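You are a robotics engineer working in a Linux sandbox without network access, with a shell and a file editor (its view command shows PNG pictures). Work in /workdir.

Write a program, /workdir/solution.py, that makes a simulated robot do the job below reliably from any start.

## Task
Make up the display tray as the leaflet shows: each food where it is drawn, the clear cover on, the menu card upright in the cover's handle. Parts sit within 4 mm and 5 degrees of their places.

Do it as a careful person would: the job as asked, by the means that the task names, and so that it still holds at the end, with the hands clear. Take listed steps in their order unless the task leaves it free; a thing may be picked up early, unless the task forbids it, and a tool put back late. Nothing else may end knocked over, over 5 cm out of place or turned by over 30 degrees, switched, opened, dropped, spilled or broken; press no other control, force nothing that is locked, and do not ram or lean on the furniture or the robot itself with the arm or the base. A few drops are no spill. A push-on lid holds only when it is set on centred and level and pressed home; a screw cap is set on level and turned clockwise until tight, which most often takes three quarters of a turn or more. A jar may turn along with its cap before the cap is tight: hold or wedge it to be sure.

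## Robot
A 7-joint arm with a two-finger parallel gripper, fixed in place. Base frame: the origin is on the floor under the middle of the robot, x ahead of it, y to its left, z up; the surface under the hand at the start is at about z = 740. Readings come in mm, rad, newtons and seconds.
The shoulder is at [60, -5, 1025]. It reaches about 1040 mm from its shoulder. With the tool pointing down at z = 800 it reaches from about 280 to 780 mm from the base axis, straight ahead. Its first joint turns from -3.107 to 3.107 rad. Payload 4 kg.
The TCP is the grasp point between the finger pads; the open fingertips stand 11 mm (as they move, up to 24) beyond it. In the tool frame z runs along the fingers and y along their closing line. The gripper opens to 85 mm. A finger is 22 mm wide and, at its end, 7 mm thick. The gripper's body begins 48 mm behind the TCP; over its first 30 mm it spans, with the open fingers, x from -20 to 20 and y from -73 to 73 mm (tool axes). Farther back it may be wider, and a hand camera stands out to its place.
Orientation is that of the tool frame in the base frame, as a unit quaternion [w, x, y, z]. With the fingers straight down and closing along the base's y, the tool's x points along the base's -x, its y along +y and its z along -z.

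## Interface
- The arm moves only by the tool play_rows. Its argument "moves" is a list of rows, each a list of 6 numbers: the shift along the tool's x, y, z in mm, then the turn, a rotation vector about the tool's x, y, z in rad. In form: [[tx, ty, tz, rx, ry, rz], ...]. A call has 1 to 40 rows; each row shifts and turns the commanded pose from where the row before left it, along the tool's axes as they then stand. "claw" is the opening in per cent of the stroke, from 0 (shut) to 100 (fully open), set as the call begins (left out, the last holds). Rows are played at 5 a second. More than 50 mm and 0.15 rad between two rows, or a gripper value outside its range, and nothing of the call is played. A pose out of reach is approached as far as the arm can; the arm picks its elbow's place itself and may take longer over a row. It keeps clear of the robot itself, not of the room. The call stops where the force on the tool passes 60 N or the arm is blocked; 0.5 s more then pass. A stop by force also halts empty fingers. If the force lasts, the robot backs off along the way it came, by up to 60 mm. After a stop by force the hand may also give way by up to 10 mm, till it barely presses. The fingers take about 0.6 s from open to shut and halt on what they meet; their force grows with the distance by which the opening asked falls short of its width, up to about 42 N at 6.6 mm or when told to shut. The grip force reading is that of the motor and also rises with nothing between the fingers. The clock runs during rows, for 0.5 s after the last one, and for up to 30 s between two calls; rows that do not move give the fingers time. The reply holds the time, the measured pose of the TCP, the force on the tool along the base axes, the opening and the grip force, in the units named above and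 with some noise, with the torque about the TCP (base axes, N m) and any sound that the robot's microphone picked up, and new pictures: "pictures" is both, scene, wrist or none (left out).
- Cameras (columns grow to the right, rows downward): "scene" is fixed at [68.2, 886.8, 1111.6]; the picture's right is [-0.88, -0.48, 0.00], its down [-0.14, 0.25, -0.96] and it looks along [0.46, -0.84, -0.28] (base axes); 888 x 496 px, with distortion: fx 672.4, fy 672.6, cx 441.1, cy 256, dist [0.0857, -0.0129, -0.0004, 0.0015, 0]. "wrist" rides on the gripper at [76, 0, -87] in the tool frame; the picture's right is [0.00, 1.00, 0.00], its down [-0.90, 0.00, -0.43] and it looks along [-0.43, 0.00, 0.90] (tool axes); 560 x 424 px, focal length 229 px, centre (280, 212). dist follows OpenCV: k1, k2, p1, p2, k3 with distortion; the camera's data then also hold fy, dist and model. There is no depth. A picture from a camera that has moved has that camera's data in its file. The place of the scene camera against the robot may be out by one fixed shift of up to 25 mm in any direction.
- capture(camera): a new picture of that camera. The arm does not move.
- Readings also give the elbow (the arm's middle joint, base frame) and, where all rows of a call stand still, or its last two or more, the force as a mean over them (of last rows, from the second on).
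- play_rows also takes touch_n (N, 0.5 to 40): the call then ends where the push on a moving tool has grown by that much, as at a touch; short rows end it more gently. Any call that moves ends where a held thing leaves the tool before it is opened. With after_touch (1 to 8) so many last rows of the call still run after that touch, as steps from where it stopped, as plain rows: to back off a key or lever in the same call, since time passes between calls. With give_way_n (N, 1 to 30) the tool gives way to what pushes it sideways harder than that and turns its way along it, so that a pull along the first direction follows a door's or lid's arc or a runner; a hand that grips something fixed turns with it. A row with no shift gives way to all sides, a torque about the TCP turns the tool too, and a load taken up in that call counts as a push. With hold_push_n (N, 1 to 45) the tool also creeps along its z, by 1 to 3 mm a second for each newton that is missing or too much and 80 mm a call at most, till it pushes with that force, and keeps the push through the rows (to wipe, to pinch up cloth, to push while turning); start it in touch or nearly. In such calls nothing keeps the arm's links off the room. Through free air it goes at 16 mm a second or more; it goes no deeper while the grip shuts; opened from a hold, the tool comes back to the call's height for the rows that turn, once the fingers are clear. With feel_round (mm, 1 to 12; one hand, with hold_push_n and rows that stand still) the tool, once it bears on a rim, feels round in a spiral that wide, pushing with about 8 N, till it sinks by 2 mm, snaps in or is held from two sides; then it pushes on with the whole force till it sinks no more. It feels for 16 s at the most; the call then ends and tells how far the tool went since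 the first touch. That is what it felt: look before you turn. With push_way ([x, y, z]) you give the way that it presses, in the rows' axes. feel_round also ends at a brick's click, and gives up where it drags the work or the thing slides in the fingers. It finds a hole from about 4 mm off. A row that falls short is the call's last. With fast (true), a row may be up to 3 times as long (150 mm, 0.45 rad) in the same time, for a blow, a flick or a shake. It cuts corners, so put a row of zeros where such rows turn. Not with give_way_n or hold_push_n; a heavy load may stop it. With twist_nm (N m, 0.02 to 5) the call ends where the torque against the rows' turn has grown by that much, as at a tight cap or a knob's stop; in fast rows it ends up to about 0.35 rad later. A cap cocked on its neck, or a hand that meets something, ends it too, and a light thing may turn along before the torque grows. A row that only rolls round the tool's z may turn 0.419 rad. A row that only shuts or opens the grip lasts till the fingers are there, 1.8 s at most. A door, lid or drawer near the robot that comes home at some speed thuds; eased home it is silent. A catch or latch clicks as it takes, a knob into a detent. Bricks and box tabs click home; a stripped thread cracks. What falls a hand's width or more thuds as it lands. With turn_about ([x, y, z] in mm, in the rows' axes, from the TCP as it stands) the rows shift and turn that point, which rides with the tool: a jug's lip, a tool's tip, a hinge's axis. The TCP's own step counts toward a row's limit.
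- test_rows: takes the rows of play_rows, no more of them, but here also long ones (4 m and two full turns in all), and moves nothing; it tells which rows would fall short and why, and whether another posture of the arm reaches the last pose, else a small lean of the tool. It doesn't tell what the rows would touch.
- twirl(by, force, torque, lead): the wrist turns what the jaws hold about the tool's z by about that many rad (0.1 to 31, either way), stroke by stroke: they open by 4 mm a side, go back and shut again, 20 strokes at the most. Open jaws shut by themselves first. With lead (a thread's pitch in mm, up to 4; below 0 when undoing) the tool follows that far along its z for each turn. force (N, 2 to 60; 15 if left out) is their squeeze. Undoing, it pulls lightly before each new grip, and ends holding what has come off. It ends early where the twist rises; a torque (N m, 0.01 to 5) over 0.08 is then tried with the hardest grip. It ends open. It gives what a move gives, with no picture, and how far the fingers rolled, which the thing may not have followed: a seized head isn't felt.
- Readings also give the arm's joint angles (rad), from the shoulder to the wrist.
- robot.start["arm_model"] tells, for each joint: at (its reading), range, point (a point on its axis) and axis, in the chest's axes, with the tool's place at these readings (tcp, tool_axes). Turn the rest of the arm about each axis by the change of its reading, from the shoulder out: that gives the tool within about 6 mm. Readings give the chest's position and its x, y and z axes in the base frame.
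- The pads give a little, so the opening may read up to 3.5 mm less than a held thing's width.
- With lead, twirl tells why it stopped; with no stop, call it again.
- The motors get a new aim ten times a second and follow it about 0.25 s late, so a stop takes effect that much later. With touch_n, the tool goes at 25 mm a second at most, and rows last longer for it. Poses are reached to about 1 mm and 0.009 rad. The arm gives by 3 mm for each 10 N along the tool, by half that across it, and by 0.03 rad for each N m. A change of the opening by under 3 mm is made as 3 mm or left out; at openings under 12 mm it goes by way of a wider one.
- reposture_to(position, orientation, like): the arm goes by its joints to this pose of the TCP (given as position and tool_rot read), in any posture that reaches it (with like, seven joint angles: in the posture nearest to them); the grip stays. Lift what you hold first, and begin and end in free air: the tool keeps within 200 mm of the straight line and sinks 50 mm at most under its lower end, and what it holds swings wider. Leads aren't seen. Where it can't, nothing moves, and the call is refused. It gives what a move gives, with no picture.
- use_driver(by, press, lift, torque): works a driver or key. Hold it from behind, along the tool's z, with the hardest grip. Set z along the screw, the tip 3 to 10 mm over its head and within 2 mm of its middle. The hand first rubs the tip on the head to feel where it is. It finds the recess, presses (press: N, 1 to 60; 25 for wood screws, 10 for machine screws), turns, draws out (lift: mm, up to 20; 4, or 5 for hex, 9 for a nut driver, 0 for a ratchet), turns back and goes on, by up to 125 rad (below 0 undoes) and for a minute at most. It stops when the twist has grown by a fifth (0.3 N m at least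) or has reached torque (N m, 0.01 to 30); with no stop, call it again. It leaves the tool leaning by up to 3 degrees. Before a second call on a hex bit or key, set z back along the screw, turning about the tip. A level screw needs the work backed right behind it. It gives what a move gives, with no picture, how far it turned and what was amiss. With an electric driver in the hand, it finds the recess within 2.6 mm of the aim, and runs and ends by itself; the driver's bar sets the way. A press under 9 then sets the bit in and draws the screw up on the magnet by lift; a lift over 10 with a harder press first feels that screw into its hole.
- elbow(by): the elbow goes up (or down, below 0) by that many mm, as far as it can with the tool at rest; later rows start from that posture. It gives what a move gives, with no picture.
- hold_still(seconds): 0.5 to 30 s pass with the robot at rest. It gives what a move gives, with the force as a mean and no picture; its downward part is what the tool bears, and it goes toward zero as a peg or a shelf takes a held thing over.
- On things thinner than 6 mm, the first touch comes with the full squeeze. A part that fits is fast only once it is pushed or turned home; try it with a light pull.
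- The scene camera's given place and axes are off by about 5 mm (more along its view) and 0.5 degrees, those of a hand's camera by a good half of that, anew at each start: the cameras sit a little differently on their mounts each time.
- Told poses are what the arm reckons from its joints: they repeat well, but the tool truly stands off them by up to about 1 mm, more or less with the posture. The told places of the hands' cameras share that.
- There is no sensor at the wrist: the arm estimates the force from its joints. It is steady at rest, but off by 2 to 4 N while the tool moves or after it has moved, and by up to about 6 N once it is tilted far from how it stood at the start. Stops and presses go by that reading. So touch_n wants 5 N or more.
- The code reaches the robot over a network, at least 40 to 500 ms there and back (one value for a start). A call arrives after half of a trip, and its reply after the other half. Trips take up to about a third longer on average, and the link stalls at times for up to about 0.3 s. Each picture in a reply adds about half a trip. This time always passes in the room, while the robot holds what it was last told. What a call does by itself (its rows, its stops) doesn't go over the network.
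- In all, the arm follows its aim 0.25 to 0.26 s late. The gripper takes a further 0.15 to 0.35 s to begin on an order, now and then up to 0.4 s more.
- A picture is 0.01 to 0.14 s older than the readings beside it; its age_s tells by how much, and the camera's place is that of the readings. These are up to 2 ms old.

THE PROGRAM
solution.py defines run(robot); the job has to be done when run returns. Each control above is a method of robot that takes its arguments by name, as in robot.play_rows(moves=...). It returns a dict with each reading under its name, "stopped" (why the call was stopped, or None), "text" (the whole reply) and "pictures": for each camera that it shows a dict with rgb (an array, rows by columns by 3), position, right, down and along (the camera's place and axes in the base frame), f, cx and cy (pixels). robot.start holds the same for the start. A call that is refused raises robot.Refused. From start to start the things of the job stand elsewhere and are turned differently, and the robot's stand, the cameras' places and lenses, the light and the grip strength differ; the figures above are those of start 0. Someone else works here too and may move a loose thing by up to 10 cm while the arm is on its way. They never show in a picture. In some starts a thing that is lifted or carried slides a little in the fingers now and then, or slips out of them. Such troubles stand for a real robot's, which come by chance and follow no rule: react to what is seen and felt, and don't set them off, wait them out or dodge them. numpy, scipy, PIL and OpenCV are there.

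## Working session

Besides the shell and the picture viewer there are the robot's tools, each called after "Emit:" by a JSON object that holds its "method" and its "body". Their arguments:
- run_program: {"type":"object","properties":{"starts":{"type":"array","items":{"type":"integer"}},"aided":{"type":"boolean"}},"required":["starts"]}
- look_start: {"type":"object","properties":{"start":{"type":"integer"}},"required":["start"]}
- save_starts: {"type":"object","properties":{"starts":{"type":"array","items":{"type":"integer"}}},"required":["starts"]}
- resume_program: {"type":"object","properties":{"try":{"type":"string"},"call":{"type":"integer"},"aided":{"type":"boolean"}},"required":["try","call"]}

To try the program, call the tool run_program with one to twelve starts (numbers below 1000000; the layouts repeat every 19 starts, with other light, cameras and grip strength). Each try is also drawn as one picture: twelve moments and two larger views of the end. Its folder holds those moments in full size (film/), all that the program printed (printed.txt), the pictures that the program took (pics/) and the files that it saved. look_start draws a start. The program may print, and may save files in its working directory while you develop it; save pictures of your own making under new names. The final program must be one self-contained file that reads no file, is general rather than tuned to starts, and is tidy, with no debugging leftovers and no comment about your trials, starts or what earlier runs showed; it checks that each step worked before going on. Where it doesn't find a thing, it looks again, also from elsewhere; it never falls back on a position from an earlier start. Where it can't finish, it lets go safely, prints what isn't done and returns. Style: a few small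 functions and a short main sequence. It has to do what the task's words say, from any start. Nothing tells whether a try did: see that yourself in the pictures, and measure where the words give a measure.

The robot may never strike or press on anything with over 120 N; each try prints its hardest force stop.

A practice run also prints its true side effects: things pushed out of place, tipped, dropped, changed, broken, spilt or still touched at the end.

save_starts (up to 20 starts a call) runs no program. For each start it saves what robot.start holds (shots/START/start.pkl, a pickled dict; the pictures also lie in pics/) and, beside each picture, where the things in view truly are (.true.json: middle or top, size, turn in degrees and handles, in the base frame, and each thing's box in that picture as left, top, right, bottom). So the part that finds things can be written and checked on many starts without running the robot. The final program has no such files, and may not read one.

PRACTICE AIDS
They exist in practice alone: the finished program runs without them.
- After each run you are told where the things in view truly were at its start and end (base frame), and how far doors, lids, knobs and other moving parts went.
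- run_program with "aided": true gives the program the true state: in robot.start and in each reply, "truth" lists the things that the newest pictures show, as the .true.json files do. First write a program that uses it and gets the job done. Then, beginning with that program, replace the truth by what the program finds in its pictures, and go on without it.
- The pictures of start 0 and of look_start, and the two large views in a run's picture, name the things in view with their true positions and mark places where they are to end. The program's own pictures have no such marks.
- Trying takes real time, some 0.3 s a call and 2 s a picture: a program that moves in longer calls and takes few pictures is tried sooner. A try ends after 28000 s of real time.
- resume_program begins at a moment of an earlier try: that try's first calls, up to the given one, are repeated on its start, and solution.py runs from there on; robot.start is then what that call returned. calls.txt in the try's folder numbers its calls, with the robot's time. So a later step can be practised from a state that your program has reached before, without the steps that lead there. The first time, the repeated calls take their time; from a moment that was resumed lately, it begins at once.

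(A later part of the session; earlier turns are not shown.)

View /workdir/v/leaf.png

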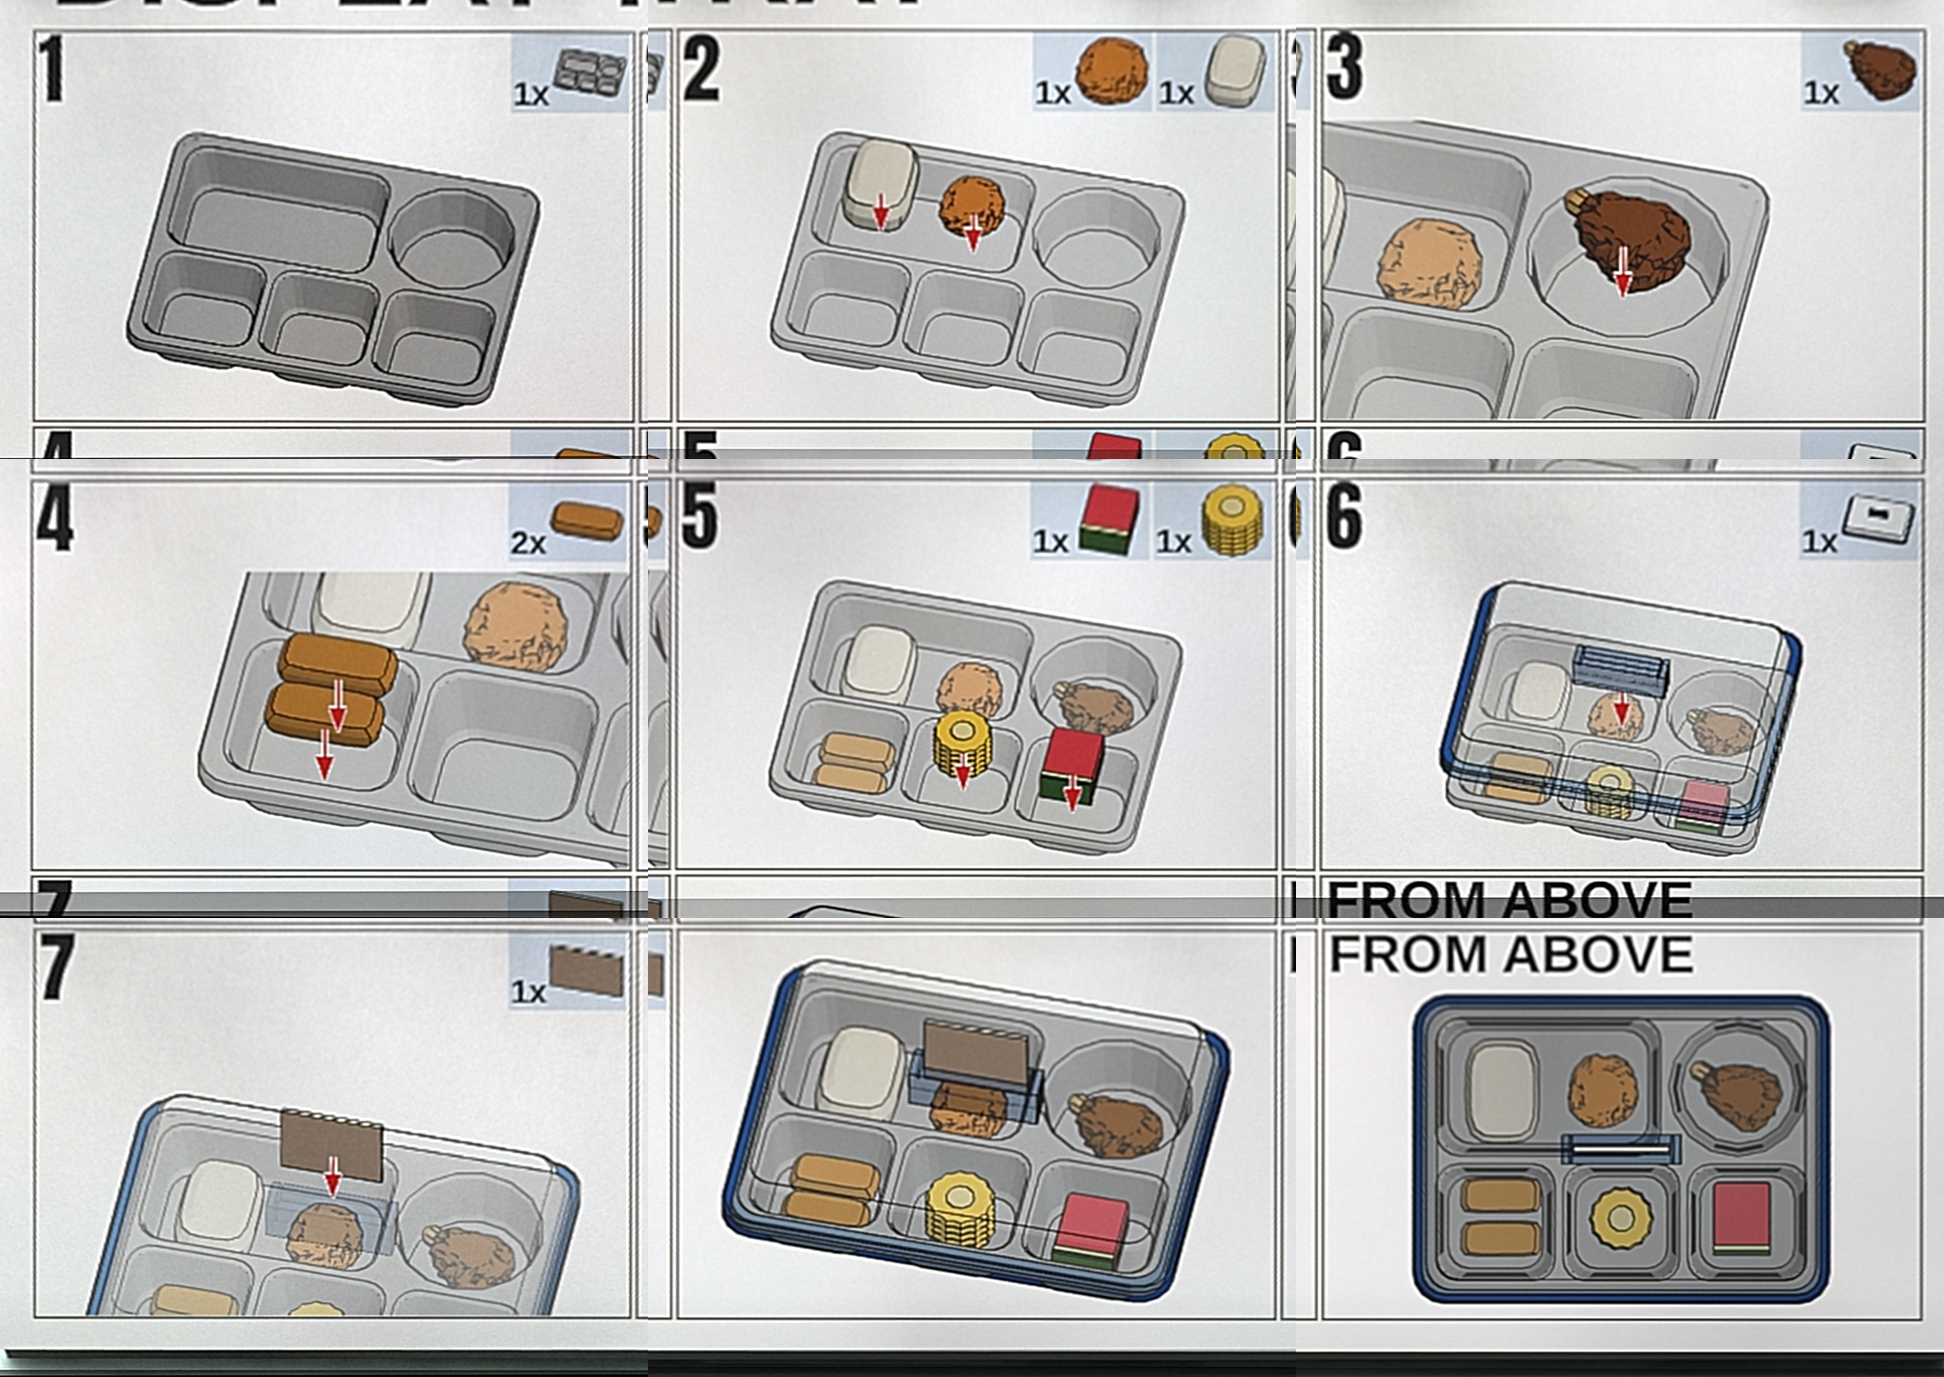

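View /workdir/v/panel_0.png

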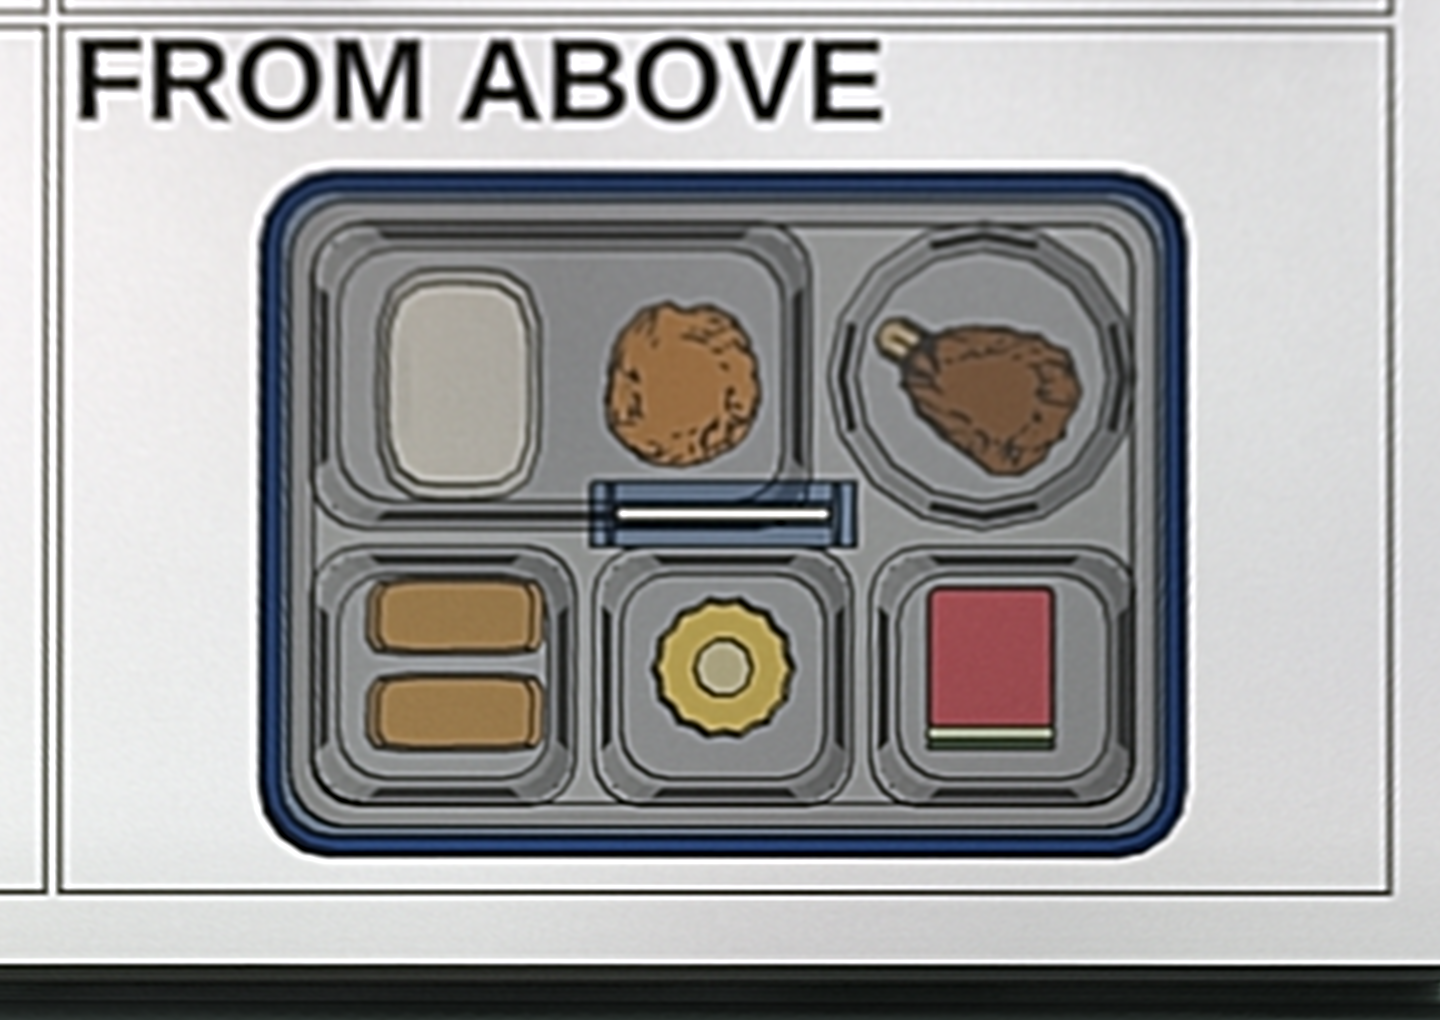

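```bash
cd /workdir; cat > dev.py <<'EOF'
import numpy as np, pickle
from scipy.spatial.transform import Rotation as Rot
np.set_printoptions(suppress=True,precision=2,linewidth=160)
def pose(r):
    w,x,y,z=r['tool_rot']
    return np.array(r['position'],float), Rot.from_quat([x,y,z,w]).as_matrix()
D0=np.diag([1.,-1,-1])
def Rz(a): return Rot.from_euler('z',a,degrees=True).as_matrix()
def Ry(a): return Rot.from_euler('y',a,degrees=True).as_matrix()
def Rx(a): return Rot.from_euler('x',a,degrees=True).as_matrix()
def wrap(a): return (a+180)%360-180
def tool(yaw,pitch=0): return Rz(yaw)@D0@Ry(pitch)
def split(p,R):
    z=R[:,2]; ax=np.cross([0,0,-1],z); s=np.linalg.norm(ax)
    t=ax/max(s,1e-9)*np.arctan2(s,-z[2])
    Q=Rot.from_rotvec(-t).as_matrix()@R
    w=p-309.5*z
    az=np.degrees(np.arctan2(w[1],w[0]-60))
    return t, az+wrap(np.degrees(np.arctan2(Q[1,0],Q[0,0]))-az)
def tip(g): return 11+np.sqrt(57.5**2-(g/2-5.5)**2)-44
class Arm:
    def __init__(s,robot):
        s.robot=robot; s.r=robot.start; s.p,s.R=pose(s.r); s.log=[]; s.truth=robot.start.get('truth')
    def note(s,r,tag=''):
        s.r=r; r['tag']=tag; s.log.append(r); s.p,s.R=pose(r)
        if r.get('truth') and r.get('pictures'): s.truth=r['truth']
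        extra={k:v for k,v in r.items() if k not in ('stopped','text','clock','position','tool_rot','wrist_force','torque','finger_gap','grip_force','joint angles','elbow','chest position','chest axes','truth','pictures','tag') and not k.startswith('joints allow')}
        return extra
    def home(s,p,R):
        az=np.arctan2(p[1],p[0]-60); x,y,z,w=Rot.from_matrix(R).as_quat()
        r=s.robot.reposture_to(position=list(map(float,p)),orientation=[w,x,y,z],like=[float(az),.3,0,1.4,0,1.3,0])
        s.note(r); print('home',r['position'],r['joint angles'],r['clock'])
    def rows(s,p,R,step=45,turn=0.13):
        p=np.asarray(p,float)
        t0,y0=split(s.p,s.R); t1,y1=split(p,R)
        n=max(1,int(np.ceil(max(np.linalg.norm(p-s.p)/step,np.hypot(np.linalg.norm(t1-t0),np.radians(y1-y0))/turn*1.05))))
        out=[];q,Q=s.p,s.R
        for k in np.arange(1,n+1)/n:
            q1=s.p+(p-s.p)*k; Q1=Rot.from_rotvec(t0+(t1-t0)*k).as_matrix()@tool(y0+(y1-y0)*k)
            out.append([*map(float,Q.T@(q1-q)),*map(float,Rot.from_matrix(Q.T@Q1).as_rotvec())]); q,Q=q1,Q1
        return out
    def go(s,p,R=None,step=45,turn=0.13,still=0,gap=None,tag='',**kw):
        R=s.R if R is None else R
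        if gap is not None: kw['claw']=float(np.clip(gap/.85,0,100))
        rows=s.rows(p,R,step,turn)+[[0.]*6]*still
        while len(rows)>40:
            s.robot.play_rows(moves=rows[:40]); rows=rows[40:]
        r=s.robot.play_rows(moves=rows,**kw)
        x=s.note(r,tag)
        print('go',tag,np.round(p,1),'err',np.round(s.p-p,1),np.round(np.degrees(Rot.from_matrix(s.R@R.T).as_rotvec()),1),'F',r['wrist_force'],'gap',r['finger_gap'],r['grip_force'],np.round(r['joint angles'],1),r['stopped'] or '',x or '')
        return r
    def grip(s,gap,n=3,tag='',**kw):
        r=s.robot.play_rows(moves=[[0.]*6]*n,claw=float(np.clip(gap/.85,0,100)),**kw); x=s.note(r,tag)
        print('grip',tag,gap,'->',r['finger_gap'],r['grip_force'],r['position'],r['wrist_force'],r['stopped'] or '',x or ''); return r
    def thing(s,name,k=0):
        t=[t for t in s.truth if t['name']==name][k]; return np.array(t['centre']),t['yaw'],t
    def save(s,name='log.pkl'):
        pickle.dump([s.robot.start]+s.log,open(name,'wb'))
EOF
cat > solution.py <<'EOF'
import sys; sys.path.insert(0,'/workdir')
from dev import *
def run(robot):
    a=Arm(robot)
    T={}
    for t in a.truth: T.setdefault(t['name'],(np.array(t['centre']),t['yaw']))
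    a.home([500,0,1050],tool(0,20))
    for i in range(4):
        r=robot.play_rows(moves=[[0]*6]); print(r['position'],r['tool_rot'])
    for i in range(6):
        r=robot.play_rows(moves=[[0,40*(-1)**i,0,0,0,0]]); print(r['position'],r['tool_rot'])
    for i in range(6):
        r=robot.play_rows(moves=[[0,.3,0,0,0,0]]); print(r['position'],r['tool_rot'])
    a.note(r)
    for name,w,dy in [('rice block',54,0),('watermelon block',41,90),('tempeh finger',26,0),('vegetable fritter',50,0),('fried chicken piece',48,0),('corn round',44,90)]:
        c,yaw=T[name]; R=tool(yaw+dy)
        a.go([c[0],c[1],850],R,gap=w+14,pictures='wrist')
        a.go([c[0],c[1],749+tip(w)],R,step=20)
        for g in (w+5,w+2,w-1,w-4,w-7,0): a.grip(g,tag=name)
        a.go([c[0],c[1],800],R,step=10,still=3,pictures='both')
        a.go([c[0],c[1],749.5+tip(w)],R,step=10)
        a.grip(w+14)
        a.go([c[0],c[1],850],R,pictures='wrist')
    c,yaw=T['menu card']; R=tool(yaw+90,20)
    p=c+[0,0,22]-R[:,2]*0
    a.go(p+[0,0,60],R,gap=85,pictures='both')
    a.go(p,R,step=15,pictures='both')
    for g in (75,72,69,66,0): a.grip(g,tag='card')
    a.go(p+[0,0,40],R,step=5,still=3,pictures='both')
    a.go(p+[0,0,1],R,step=5,touch_n=8,pictures='both')
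    a.grip(85)
    a.go(p+[0,0,60],R,pictures='both')
    a.save()
EOF
```

```text
(no output)
```

Emit:
{"method": "run_program", "body": {"starts": [0], "aided": true}}

```text
start 0: the program ran to its end; ended at 187 s after 100 calls; force stops 0; side effects: show rice broken; show fritter broken; show chicken broken; show tempeh0 broken; show melon broken; picture: runs/005_start0/film.png
truly, at the start (base frame, mm): display tray middle [442.0, -10.0, 763.0], turned -46.0 degrees; rice block middle [604.0, 473.0, 763.0], turned 8.0 degrees; vegetable fritter middle [618.0, 392.0, 755.0], turned -62.0 degrees; fried chicken piece middle [624.0, 311.0, 759.0], turned 15.0 degrees; tempeh finger middle [498.0, 479.0, 753.0], turned 6.0 degrees; tempeh finger middle [507.0, 426.0, 753.0], turned 11.0 degrees; corn round middle [513.0, 362.0, 761.0], turned -82.0 degrees; watermelon block middle [525.0, 291.0, 757.0], turned -86.0 degrees; clear tray cover middle [556.0, -341.0, 776.0], turned -94.0 degrees; menu card middle [761.0, 279.0, 778.0], turned -84.0 degrees; leaflet middle [866.0, -48.0, 873.0], turned -89.0 degrees
truly, at the end (base frame, mm): display tray middle [442.0, -10.0, 763.0], turned -46.0 degrees; rice block middle [605.0, 473.0, 763.0], turned 8.0 degrees; vegetable fritter middle [618.0, 393.0, 755.0], turned -60.0 degrees; fried chicken piece middle [625.0, 312.0, 759.0], turned 16.0 degrees; tempeh finger middle [497.0, 480.0, 753.0], turned 6.0 degrees; tempeh finger middle [507.0, 426.0, 753.0], turned 11.0 degrees; corn round middle [513.0, 363.0, 761.0], turned -82.0 degrees; watermelon block middle [525.0, 291.0, 757.0], turned -86.0 degrees; clear tray cover middle [556.0, -341.0, 776.0], turned -94.0 degrees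; menu card middle [760.0, 280.0, 778.0], turned -84.0 degrees; card stand middle [762.0, 280.0, 751.0], turned 6.0 degrees; portion pan middle [562.0, 389.0, 746.0], turned -82.0 degrees; leaflet middle [866.0, -48.0, 873.0], turned -89.0 degrees
 [ 0.6  0.9 -0.2  1.3  0.2  0.9 -0.7]  
grip corn round 49 -> 49.2 0.1 [513.0, 362.4, 770.1] [0.9, 1.7, -1.0]  {'mean force': [0.88, 1.72, -0.95]}
grip corn round 46 -> 46.0 0.0 [513.0, 362.4, 770.1] [0.9, 1.7, -1.0]  {'mean force': [0.83, 1.72, -0.98]}
grip corn round 43 -> 46.0 11.0 [513.0, 362.4, 770.2] [0.8, 1.6, -1.0]  {'mean force': [0.82, 1.7, -0.84]}
grip corn round 40 -> 46.0 27.8 [513.0, 362.4, 770.3] [0.9, 1.6, -0.9]  {'mean force': [0.84, 1.71, -0.79]}
grip corn round 37 -> 46.0 40.3 [513.0, 362.5, 770.3] [0.8, 1.7, -0.9]  {'mean force': [0.89, 1.77, -0.81]}
grip corn round 0 -> 46.0 40.6 [513.0, 362.5, 770.3] [0.8, 1.9, -0.8]  {'mean force': [0.89, 1.77, -0.85]}
go  [513. 362. 800.] err [ 0.4 -0.4 -0.1] [-0.2  0.2  0. ] F [-0.9, 2.9, -0.8] gap 46.0 41.2 [ 0.6  0.9 -0.2  1.3  0.2  1.  -0.7]  {'mean force': [-0.88, 2.62, -0.95]}
go  [513.  362.  771.6] err [-0.8  0.4 -0.2] [ 0.  -0.3  0. ] F [-1.6, 1.4, -1.1] gap 46.0 41.1 [ 0.6  0.9 -0.2  1.3  0.2  0.9 -0.7]  
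grip  58 -> 58.4 0.0 [512.2, 362.4, 771.8] [-1.4, 1.1, -0.5]  {'mean force': [-1.44, 1.25, -0.6]}
go  [513. 362. 850.] err [ 0.9 -1.   0.3] [0.3 0.1 0. ] F [-0.7, 2.0, -1.1] gap 58.4 0.0 [ 0.6  0.8 -0.2  1.3  0.2  1.1 -0.6]  
go  [761. 279. 860.] err [-0.3 -0.2 -0.3] [ 0.  -0.2 -0.1] F [1.0, 1.4, -1.0] gap 85.2 0.0 [ 0.4  1.  -0.1  0.9  0.3  0.9 -0.4]  
go  [761. 279. 800.] err [ 0.  -0.3  0.7] [-0.3  0.3  0. ] F [-0.8, 1.2, 0.2] gap 85.2 0.0 [ 0.4  1.1 -0.1  0.9  0.3  0.8 -0.5]  
grip card 75 -> 75.2 0.2 [760.8, 278.7, 800.4] [-0.8, 1.2, 0.0]  {'mean force': [-0.73, 1.19, 0.09]}
grip card 72 -> 72.4 0.0 [760.8, 278.7, 800.4] [-0.8, 1.2, 0.1]  {'mean force': [-0.77, 1.16, 0.11]}
grip card 69 -> 70.0 2.4 [760.8, 278.7, 800.4] [-0.6, 1.1, 0.3]  {'mean force': [-0.54, 1.07, 0.36]}
grip card 66 -> 70.0 17.9 [760.8, 278.7, 800.6] [-0.7, 1.0, 0.7]  {'mean force': [-0.53, 1.0, 0.71]}
grip card 0 -> 70.0 40.0 [760.8, 278.7, 800.7] [-0.6, 1.0, 0.6]  {'mean force': [-0.41, 1.02, 0.75]}
go  [761. 279. 840.] err [-0.3 -0.3 -0.3] [-0.1 -0.2 -0.1] F [0.7, 2.6, -2.4] gap 70.0 40.4 [ 0.4  1.  -0.1  0.9  0.3  0.9 -0.5]  {'mean force': [0.69, 2.69, -2.19]}
go  [761. 279. 801.] err [0.2 0.2 0.2] [ 0.2  0.1 -0.1] F [0.8, 2.0, -0.1] gap 70.0 40.6 [ 0.4  1.1 -0.1  0.9  0.3  0.8 -0.5]  
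grip  85 -> 85.2 0.0 [761.2, 279.2, 801.3] [1.4, 1.8, -0.4]  {'mean force': [1.36, 1.88, -0.48]}
go  [761. 279. 860.] err [ 0.   0.  -0.4] [ 0.  -0.1  0.4] F [-0.4, 1.7, -2.1] gap 85.2 0.2 [ 0.4  1.  -0.1  0.9  0.3  0.9 -0.4]
```

```bash
cd /workdir; cat $(ls -d runs/* | tail -1)/printed.txt | cut -c1-220
```

```text
home [499.5, 0.1, 1049.6] [-0.049, 0.091, -0.049, 1.815, 0.003, 0.888, 0.002] 7.9
[499.8, -0.1, 1049.6] [0.0, 0.985, 0.001, 0.173]
[499.8, -0.1, 1049.7] [0.0, 0.985, 0.001, 0.173]
[499.8, -0.1, 1049.7] [0.0, 0.985, 0.001, 0.173]
[499.8, -0.1, 1049.7] [0.0, 0.985, 0.001, 0.173]
[500.2, -40.4, 1050.0] [-0.001, 0.985, 0.001, 0.173]
[500.1, 0.3, 1049.7] [0.001, 0.985, 0.001, 0.173]
[500.1, -39.9, 1050.1] [-0.001, 0.985, 0.001, 0.173]
[499.9, 0.3, 1049.7] [0.001, 0.985, 0.001, 0.173]
[500.1, -39.8, 1049.9] [-0.002, 0.985, 0.001, 0.173]
[500.0, 0.3, 1049.9] [0.001, 0.985, 0.0, 0.173]
[500.1, 0.1, 1049.9] [0.0, 0.985, 0.001, 0.173]
[500.5, -0.9, 1049.8] [0.0, 0.985, 0.001, 0.173]
[499.8, -1.4, 1049.9] [0.0, 0.985, 0.001, 0.173]
[499.7, -1.4, 1049.9] [0.0, 0.985, 0.001, 0.173]
[499.7, -1.4, 1049.9] [0.0, 0.985, 0.001, 0.173]
[500.1, -2.0, 1049.9] [0.0, 0.985, 0.001, 0.173]
go  [604. 473. 850.] err [ 1.  -0.7  0.4] [ 0.1 -0.3 -0.1] F [0.0, 1.9, -1.4] gap 68.4 0.1 [ 0.7  1.3 -0.2  0.2  0.2  1.6 -0.6]  
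go  [604.  473.  769.3] err [-0.5  0.9  0.4] [-0.   0.1 -0.1] F [-1.1, -0.1, 1.3] gap 68.4 0.1 [ 0.7  1.4 -0.2  0.4  0.2  1.4 -0.6]  
grip rice block 59 -> 59.2 0.1 [603.0, 473.8, 769.2] [-0.9, 0.7, 0.7]  {'mean force': [-0.89, 0.55, 0.71]}
grip rice block 56 -> 56.4 0.0 [603.0, 473.8, 769.2] [-0.9, 0.8, 0.4]  {'mean force': [-0.81, 0.82, 0.59]}
grip rice block 53 -> 53.6 0.8 [603.1, 473.6, 769.2] [0.3, -0.1, 0.5]  {'mean force': [-0.25, 0.51, 0.6]}
grip rice block 50 -> 51.1 0.1 [603.0, 473.9, 768.8] [1.4, 0.6, -0.3] stopped in row 3: the held thing left the tool; the commanded pose is now the measured one {'mean force': [0.52, 0.51, 1.01], 'stopped in row 3': 'the
grip rice block 47 -> 48.4 4.1 [603.0, 473.9, 769.1] [1.3, 0.4, 0.4]  {'mean force': [1.34, 0.45, 0.17]}
grip rice block 0 -> 38.8 36.5 [603.0, 473.9, 770.7] [0.3, 0.3, 3.4]  {'mean force': [1.01, 0.64, 1.62]}
go  [604. 473. 800.] err [-0.5  0.1 -1.8] [-0.   0.1 -0.1] F [0.0, 2.9, -1.9] gap 36.9 34.8 [ 0.7  1.3 -0.2  0.3  0.2  1.5 -0.6]  {'mean force': [-0.26, 2.21, -1.88]}
go  [604.  473.  769.8] err [ 1.  -0.3  1.3] [ 0.1  0.1 -0.2] F [0.3, 0.8, 1.5] gap 36.9 34.3 [ 0.7  1.4 -0.2  0.3  0.2  1.4 -0.6]  
grip  68 -> 68.8 0.0 [604.7, 472.4, 769.9] [0.0, 1.0, -0.1]  {'mean force': [0.0, 1.09, 0.57]}
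go  [604. 473. 850.] err [0.1 0.8 0.3] [ 0.1 -0.1 -0.2] F [-1.4, 2.0, 2.2] gap 68.8 0.0 [ 0.7  1.3 -0.2  0.1  0.2  1.7 -0.6]  
go  [525. 291. 850.] err [-0.6 -0.4  0.4] [ 0.1 -0.2  0. ] F [0.3, 1.3, -0.2] gap 55.5 0.0 [ 0.4  0.8 -0.2  1.4  0.2  1.  -0.6]  
go  [525.  291.  771.5] err [ 0.1 -0.1 -1.1] [-0.3  0.1  0. ] F [-0.2, 0.2, 0.7] gap 55.5 0.0 [ 0.5  0.9 -0.2  1.5  0.2  0.8 -0.6]  
grip watermelon block 46 -> 46.8 0.0 [525.1, 290.9, 770.7] [-0.5, 0.4, 0.7]  {'mean force': [-0.4, 0.48, 0.7]}
grip watermelon block 43 -> 43.6 0.0 [525.1, 290.9, 770.8] [-0.3, 0.3, 0.7]  {'mean force': [-0.42, 0.47, 0.73]}
grip watermelon block 40 -> 40.8 0.3 [525.1, 290.9, 770.8] [-0.4, 0.4, 0.8]  {'mean force': [-0.39, 0.43, 0.77]}
grip watermelon block 37 -> 38.8 6.2 [525.1, 290.9, 770.7] [-0.7, 0.4, 0.8]  {'mean force': [-0.39, 0.46, 0.96]}
grip watermelon block 34 -> 36.0 10.9 [525.2, 290.9, 771.1] [-0.3, 0.6, 0.8]  {'mean force': [-0.36, 0.65, 0.81]}
grip watermelon block 0 -> 22.4 36.6 [525.3, 290.9, 772.0] [0.0, 0.9, 3.4]  {'mean force': [-0.19, 0.83, 1.61]}
go  [525. 291. 800.] err [-0.2 -0.1 -1.1] [-0.   0.2  0. ] F [-1.2, 2.5, -2.7] gap 19.2 29.7 [ 0.4  0.8 -0.2  1.4  0.2  0.9 -0.6]  {'mean force': [-1.2, 2.29, -2.4]}
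go  [525. 291. 772.] err [0.1 0.  0.2] [ 0.1 -0.1  0. ] F [-1.0, 1.4, 0.4] gap 19.2 29.8 [ 0.4  0.9 -0.2  1.5  0.2  0.8 -0.6]  
grip  55 -> 55.2 0.0 [525.1, 291.0, 772.2] [-1.3, 1.3, 0.2]  {'mean force': [-1.28, 1.24, 0.31]}
go  [525. 291. 850.] err [-0.3 -0.1  0.6] [ 0.2 -0.1  0. ] F [1.0, 1.4, -0.6] gap 55.2 0.1 [ 0.4  0.8 -0.2  1.4  0.2  1.  -0.6]  
go  [498. 479. 850.] err [ 0.2  0.  -2.3] [-0.7  0.2  0.2] F [-1.4, 0.4, -0.5] gap 40.4 0.2 [ 0.8  1.  -0.2  0.9  0.2  1.3 -0.8]  
go  [498. 479. 773.] err [0.8 0.4 0.9] [ 0.5 -0.3 -0.3] F [0.3, -0.1, 0.4] gap 40.4 0.0 [ 0.8  1.1 -0.2  1.   0.2  1.1 -0.8]  
grip tempeh finger 31 -> 31.2 0.0 [498.1, 479.4, 773.3] [-1.5, 0.3, -0.7]  {'mean force': [-1.52, 0.25, -0.67]}
grip tempeh finger 28 -> 28.4 0.1 [498.1, 479.4, 773.3] [-1.4, 0.3, -0.6]  {'mean force': [-1.53, 0.28, -0.65]}
grip tempeh finger 25 -> 25.6 0.9 [498.1, 479.4, 773.3] [-1.5, 0.5, -0.5]  {'mean force': [-1.53, 0.29, -0.6]}
grip tempeh finger 22 -> 24.4 13.7 [498.1, 479.4, 773.4] [-1.8, 0.3, -0.3]  {'mean force': [-1.66, 0.29, -0.38]}
grip tempeh finger 19 -> 23.6 20.4 [498.1, 479.4, 773.5] [-1.6, 0.2, -0.5]  {'mean force': [-1.64, 0.31, -0.44]}
grip tempeh finger 0 -> 18.4 37.8 [498.1, 479.4, 773.7] [-1.7, 0.2, -0.7]  {'mean force': [-1.64, 0.3, -0.42]}
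go  [498. 479. 800.] err [ 0.   0.  -0.3] [0.2 0.1 0.2] F [-1.4, 0.4, -1.0] gap 18.4 38.0 [ 0.7  1.  -0.2  1.   0.2  1.2 -0.8]  {'mean force': [-1.48, 0.23, -0.89]}
go  [498.  479.  773.5] err [-0.6  0.   0.5] [-0.2 -0.1  0.2] F [-0.5, 0.8, 1.0] gap 18.4 37.3 [ 0.8  1.1 -0.2  1.   0.2  1.1 -0.8]  
grip  40 -> 40.0 0.0 [497.3, 479.0, 774.0] [-0.5, 0.9, 0.8]  {'mean force': [-0.56, 0.85, 0.9]}
go  [498. 479. 850.] err [ 0.6 -0.3 -0.2] [ 0.1  0.2 -0.3] F [-0.9, 1.7, -0.2] gap 40.0 0.0 [ 0.8  1.  -0.2  0.9  0.2  1.3 -0.8]  
go  [618. 392. 850.] err [ 0.9  0.  -0.1] [-0.1  0.2 -0.1] F [-0.5, 2.4, 0.0] gap 64.0 0.0 [ 0.6  1.1  0.   0.7 -0.   1.4 -1.7]  
go  [618.  392.  770.1] err [0.6 1.2 0.5] [-0.  -0.3  0.2] F [-0.4, 2.6, 1.0] gap 64.0 0.1 [ 0.6  1.2  0.1  0.8 -0.   1.2 -1.7]  
grip vegetable fritter 55 -> 55.2 0.1 [618.1, 392.5, 769.9] [-0.6, 1.0, 0.4]  {'mean force': [-0.74, 1.13, 0.31]}
grip vegetable fritter 52 -> 52.0 0.0 [618.1, 392.5, 769.9] [-0.7, 1.1, 0.3]  {'mean force': [-0.73, 1.13, 0.31]}
grip vegetable fritter 49 -> 49.2 0.6 [618.1, 392.5, 770.0] [-0.4, 0.9, 0.1]  {'mean force': [-0.56, 1.04, 0.2]}
grip vegetable fritter 46 -> 46.0 1.7 [618.2, 392.5, 770.3] [-0.1, 1.0, 0.6]  {'mean force': [-0.23, 1.04, 0.53]}
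grip vegetable fritter 43 -> 43.6 3.2 [618.1, 392.6, 770.6] [-0.3, 1.0, 0.5]  {'mean force': [-0.2, 1.01, 0.71]}
grip vegetable fritter 0 -> 22.4 33.0 [618.3, 392.5, 772.5] [-1.0, 1.6, 2.4]  {'mean force': [-0.22, 1.65, 1.56]}
go  [618. 392. 800.] err [-0.7  0.1 -2.6] [-0.1 -0.2  0.2] F [-0.3, 3.1, -0.9] gap 18.0 37.0 [ 0.6  1.1  0.1  0.7 -0.   1.3 -1.7]  {'mean force': [-0.49, 2.73, -0.48]}
go  [618.  392.  770.6] err [0.3 0.1 2.1] [0.5 0.1 0.2] F [-1.1, 1.9, 3.8] gap 18.0 37.8 [ 0.6  1.2  0.   0.8 -0.1  1.2 -1.7]  
grip  64 -> 64.0 0.0 [618.6, 391.9, 771.2] [-0.2, 1.6, -0.8]  {'mean force': [-0.46, 1.5, 0.48]}
go  [618. 392. 850.] err [-0.8  0.6  0.3] [-0.1 -0.1 -0. ] F [-1.3, 1.7, 0.6] gap 64.0 0.0 [ 0.6  1.1  0.1  0.7 -0.1  1.4 -1.7]  
go  [624. 311. 850.] err [-0.1 -0.1 -0.1] [ 0.4 -0.2  0.1] F [-1.6, 2.8, 0.0] gap 64.0 0.0 [ 0.4  1.  -0.2  0.9  0.2  1.2 -0.3]  
go  [624.  311.  770.4] err [-0.2  0.1 -0.1] [-0.2 -0.1 -0.1] F [-0.4, 1.7, 0.7] gap 64.0 0.1 [ 0.4  1.1 -0.2  1.   0.2  1.1 -0.4]  
grip fried chicken piece 53 -> 52.8 0.1 [623.6, 310.9, 770.0] [-0.5, 1.7, 0.3]  {'mean force': [-0.66, 1.72, 0.27]}
grip fried chicken piece 50 -> 50.0 0.1 [623.6, 310.9, 770.1] [-0.7, 1.7, 0.4]  {'mean force': [-0.63, 1.72, 0.29]}
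grip fried chicken piece 47 -> 46.8 0.1 [623.6, 310.9, 770.1] [-0.7, 1.8, 0.2]  {'mean force': [-0.64, 1.7, 0.27]}
grip fried chicken piece 44 -> 44.4 1.8 [623.5, 311.0, 770.2] [-1.0, 1.6, 1.1]  {'mean force': [-0.84, 1.67, 0.68]}
grip fried chicken piece 41 -> 43.2 6.9 [623.5, 310.9, 770.5] [-1.3, 1.9, 0.4]  {'mean force': [-1.37, 1.86, 0.71]}
grip fried chicken piece 0 -> 30.0 35.2 [624.0, 311.3, 771.8] [-2.5, 2.0, 4.7]  {'mean force': [-2.14, 1.57, 1.94]}
go  [624. 311. 800.] err [ 0.1 -0.8 -1.4] [ 0.1  0.1 -0.2] F [-0.7, 1.8, -1.5] gap 25.6 33.1 [ 0.4  1.  -0.2  1.   0.2  1.1 -0.4]  {'mean force': [-0.59, 1.89, -1.17]}
go  [624.  311.  770.9] err [-0.4  0.4  1.5] [-0.   0.1 -0.1] F [0.6, 2.4, 2.2] gap 25.6 33.6 [ 0.4  1.1 -0.2  1.   0.2  1.1 -0.4]  
grip  62 -> 62.0 0.0 [623.7, 311.4, 771.4] [-0.3, 2.4, -0.5]  {'mean force': [-0.04, 2.16, 0.53]}
go  [624. 311. 850.] err [-0.9 -0.6 -0.5] [ 0.1 -0.2 -0.3] F [-1.0, 2.2, -0.4] gap 62.0 0.1 [ 0.4  1.  -0.2  0.9  0.2  1.2 -0.4]  
go  [513. 362. 850.] err [0.1 0.2 0.6] [-0.4 -0.4  0.1] F [0.7, 2.1, -1.0] gap 58.0 0.1 [ 0.6  0.8 -0.2  1.3  0.2  1.1 -0.7]  
go  [513.  362.  771.1] err [-0.2  0.4 -1.1] [ 0.3  0.5 -0.2] F [0.3, 1.6, -0.4] gap 58.0 0.1 [ 0.6  0.9 -0.2  1.3  0.2  0.9 -0.7]  
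grip corn round 49 -> 49.2 0.1 [513.0, 362.4, 770.1] [0.9, 1.7, -1.0]  {'mean force': [0.88, 1.72, -0.95]}
grip corn round 46 -> 46.0 0.0 [513.0, 362.4, 770.1] [0.9, 1.7, -1.0]  {'mean force': [0.83, 1.72, -0.98]}
grip corn round 43 -> 46.0 11.0 [513.0, 362.4, 770.2] [0.8, 1.6, -1.0]  {'mean force': [0.82, 1.7, -0.84]}
grip corn round 40 -> 46.0 27.8 [513.0, 362.4, 770.3] [0.9, 1.6, -0.9]  {'mean force': [0.84, 1.71, -0.79]}
grip corn round 37 -> 46.0 40.3 [513.0, 362.5, 770.3] [0.8, 1.7, -0.9]  {'mean force': [0.89, 1.77, -0.81]}
grip corn round 0 -> 46.0 40.6 [513.0, 362.5, 770.3] [0.8, 1.9, -0.8]  {'mean force': [0.89, 1.77, -0.85]}
go  [513. 362. 800.] err [ 0.4 -0.4 -0.1] [-0.2  0.2  0. ] F [-0.9, 2.9, -0.8] gap 46.0 41.2 [ 0.6  0.9 -0.2  1.3  0.2  1.  -0.7]  {'mean force': [-0.88, 2.62, -0.95]}
go  [513.  362.  771.6] err [-0.8  0.4 -0.2] [ 0.  -0.3  0. ] F [-1.6, 1.4, -1.1] gap 46.0 41.1 [ 0.6  0.9 -0.2  1.3  0.2  0.9 -0.7]  
grip  58 -> 58.4 0.0 [512.2, 362.4, 771.8] [-1.4, 1.1, -0.5]  {'mean force': [-1.44, 1.25, -0.6]}
go  [513. 362. 850.] err [ 0.9 -1.   0.3] [0.3 0.1 0. ] F [-0.7, 2.0, -1.1] gap 58.4 0.0 [ 0.6  0.8 -0.2  1.3  0.2  1.1 -0.6]  
go  [761. 279. 860.] err [-0.3 -0.2 -0.3] [ 0.  -0.2 -0.1] F [1.0, 1.4, -1.0] gap 85.2 0.0 [ 0.4  1.  -0.1  0.9  0.3  0.9 -0.4]  
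go  [761. 279. 800.] err [ 0.  -0.3  0.7] [-0.3  0.3  0. ] F [-0.8, 1.2, 0.2] gap 85.2 0.0 [ 0.4  1.1 -0.1  0.9  0.3  0.8 -0.5]  
grip card 75 -> 75.2 0.2 [760.8, 278.7, 800.4] [-0.8, 1.2, 0.0]  {'mean force': [-0.73, 1.19, 0.09]}
grip card 72 -> 72.4 0.0 [760.8, 278.7, 800.4] [-0.8, 1.2, 0.1]  {'mean force': [-0.77, 1.16, 0.11]}
grip card 69 -> 70.0 2.4 [760.8, 278.7, 800.4] [-0.6, 1.1, 0.3]  {'mean force': [-0.54, 1.07, 0.36]}
grip card 66 -> 70.0 17.9 [760.8, 278.7, 800.6] [-0.7, 1.0, 0.7]  {'mean force': [-0.53, 1.0, 0.71]}
grip card 0 -> 70.0 40.0 [760.8, 278.7, 800.7] [-0.6, 1.0, 0.6]  {'mean force': [-0.41, 1.02, 0.75]}
go  [761. 279. 840.] err [-0.3 -0.3 -0.3] [-0.1 -0.2 -0.1] F [0.7, 2.6, -2.4] gap 70.0 40.4 [ 0.4  1.  -0.1  0.9  0.3  0.9 -0.5]  {'mean force': [0.69, 2.69, -2.19]}
go  [761. 279. 801.] err [0.2 0.2 0.2] [ 0.2  0.1 -0.1] F [0.8, 2.0, -0.1] gap 70.0 40.6 [ 0.4  1.1 -0.1  0.9  0.3  0.8 -0.5]  
grip  85 -> 85.2 0.0 [761.2, 279.2, 801.3] [1.4, 1.8, -0.4]  {'mean force': [1.36, 1.88, -0.48]}
go  [761. 279. 860.] err [ 0.   0.  -0.4] [ 0.  -0.1  0.4] F [-0.4, 1.7, -2.1] gap 85.2 0.2 [ 0.4  1.  -0.1  0.9  0.3  0.9 -0.4]  
```

```bash
cd /workdir; ls runs/005_start0/pics/*.png | xargs -n1 basename | tr '\n' ' '; cat > mont.py <<'EOF'
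import sys,cv2,numpy as np,os
def mont(ims,cols,out,scale=1,labels=None):
    ims=[cv2.resize(i,None,fx=scale,fy=scale,interpolation=cv2.INTER_CUBIC if scale>1 else cv2.INTER_AREA) for i in ims]
    h=max(i.shape[0] for i in ims);w=max(i.shape[1] for i in ims)
    rows=-(-len(ims)//cols); B=np.zeros((rows*h,cols*w,3),np.uint8)
    for k,i in enumerate(ims):
        y,x=k//cols*h,k%cols*w; B[y:y+i.shape[0],x:x+i.shape[1]]=i if i.ndim==3 else i[...,None]
        if labels: cv2.putText(B,str(labels[k]),(x+4,y+16),0,.5,(0,255,255),1)
    cv2.imwrite(out,B)
if __name__=='__main__':
    f=sys.argv[3:]; mont([cv2.imread(x) for x in f],int(sys.argv[1]),'v/a.png',float(sys.argv[2]),[os.path.basename(x) for x in f])
EOF
python3 mont.py 4 0.85 $(ls runs/005_start0/pics/*wrist.png | sed -n '2,10p;12p;15p;18p;21,24p')
```

```text
000_scene.png 000_wrist.png 022_wrist.png 033_scene.png 033_wrist.png 036_wrist.png 038_wrist.png 048_scene.png 048_wrist.png 051_wrist.png 053_wrist.png 063_scene.png 063_wrist.png 066_wrist.png 068_wrist.png 078_scene.png 078_wrist.png 081_wrist.png 082_wrist.png 092_scene.png 092_wrist.png 095_wrist.png 096_wrist.png 106_scene.png 106_wrist.png 109_wrist.png 110_scene.png 110_wrist.png 111_scene.png 111_wrist.png 118_scene.png 118_wrist.png 119_scene.png 119_wrist.png 121_scene.png 121_wrist.png 
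```

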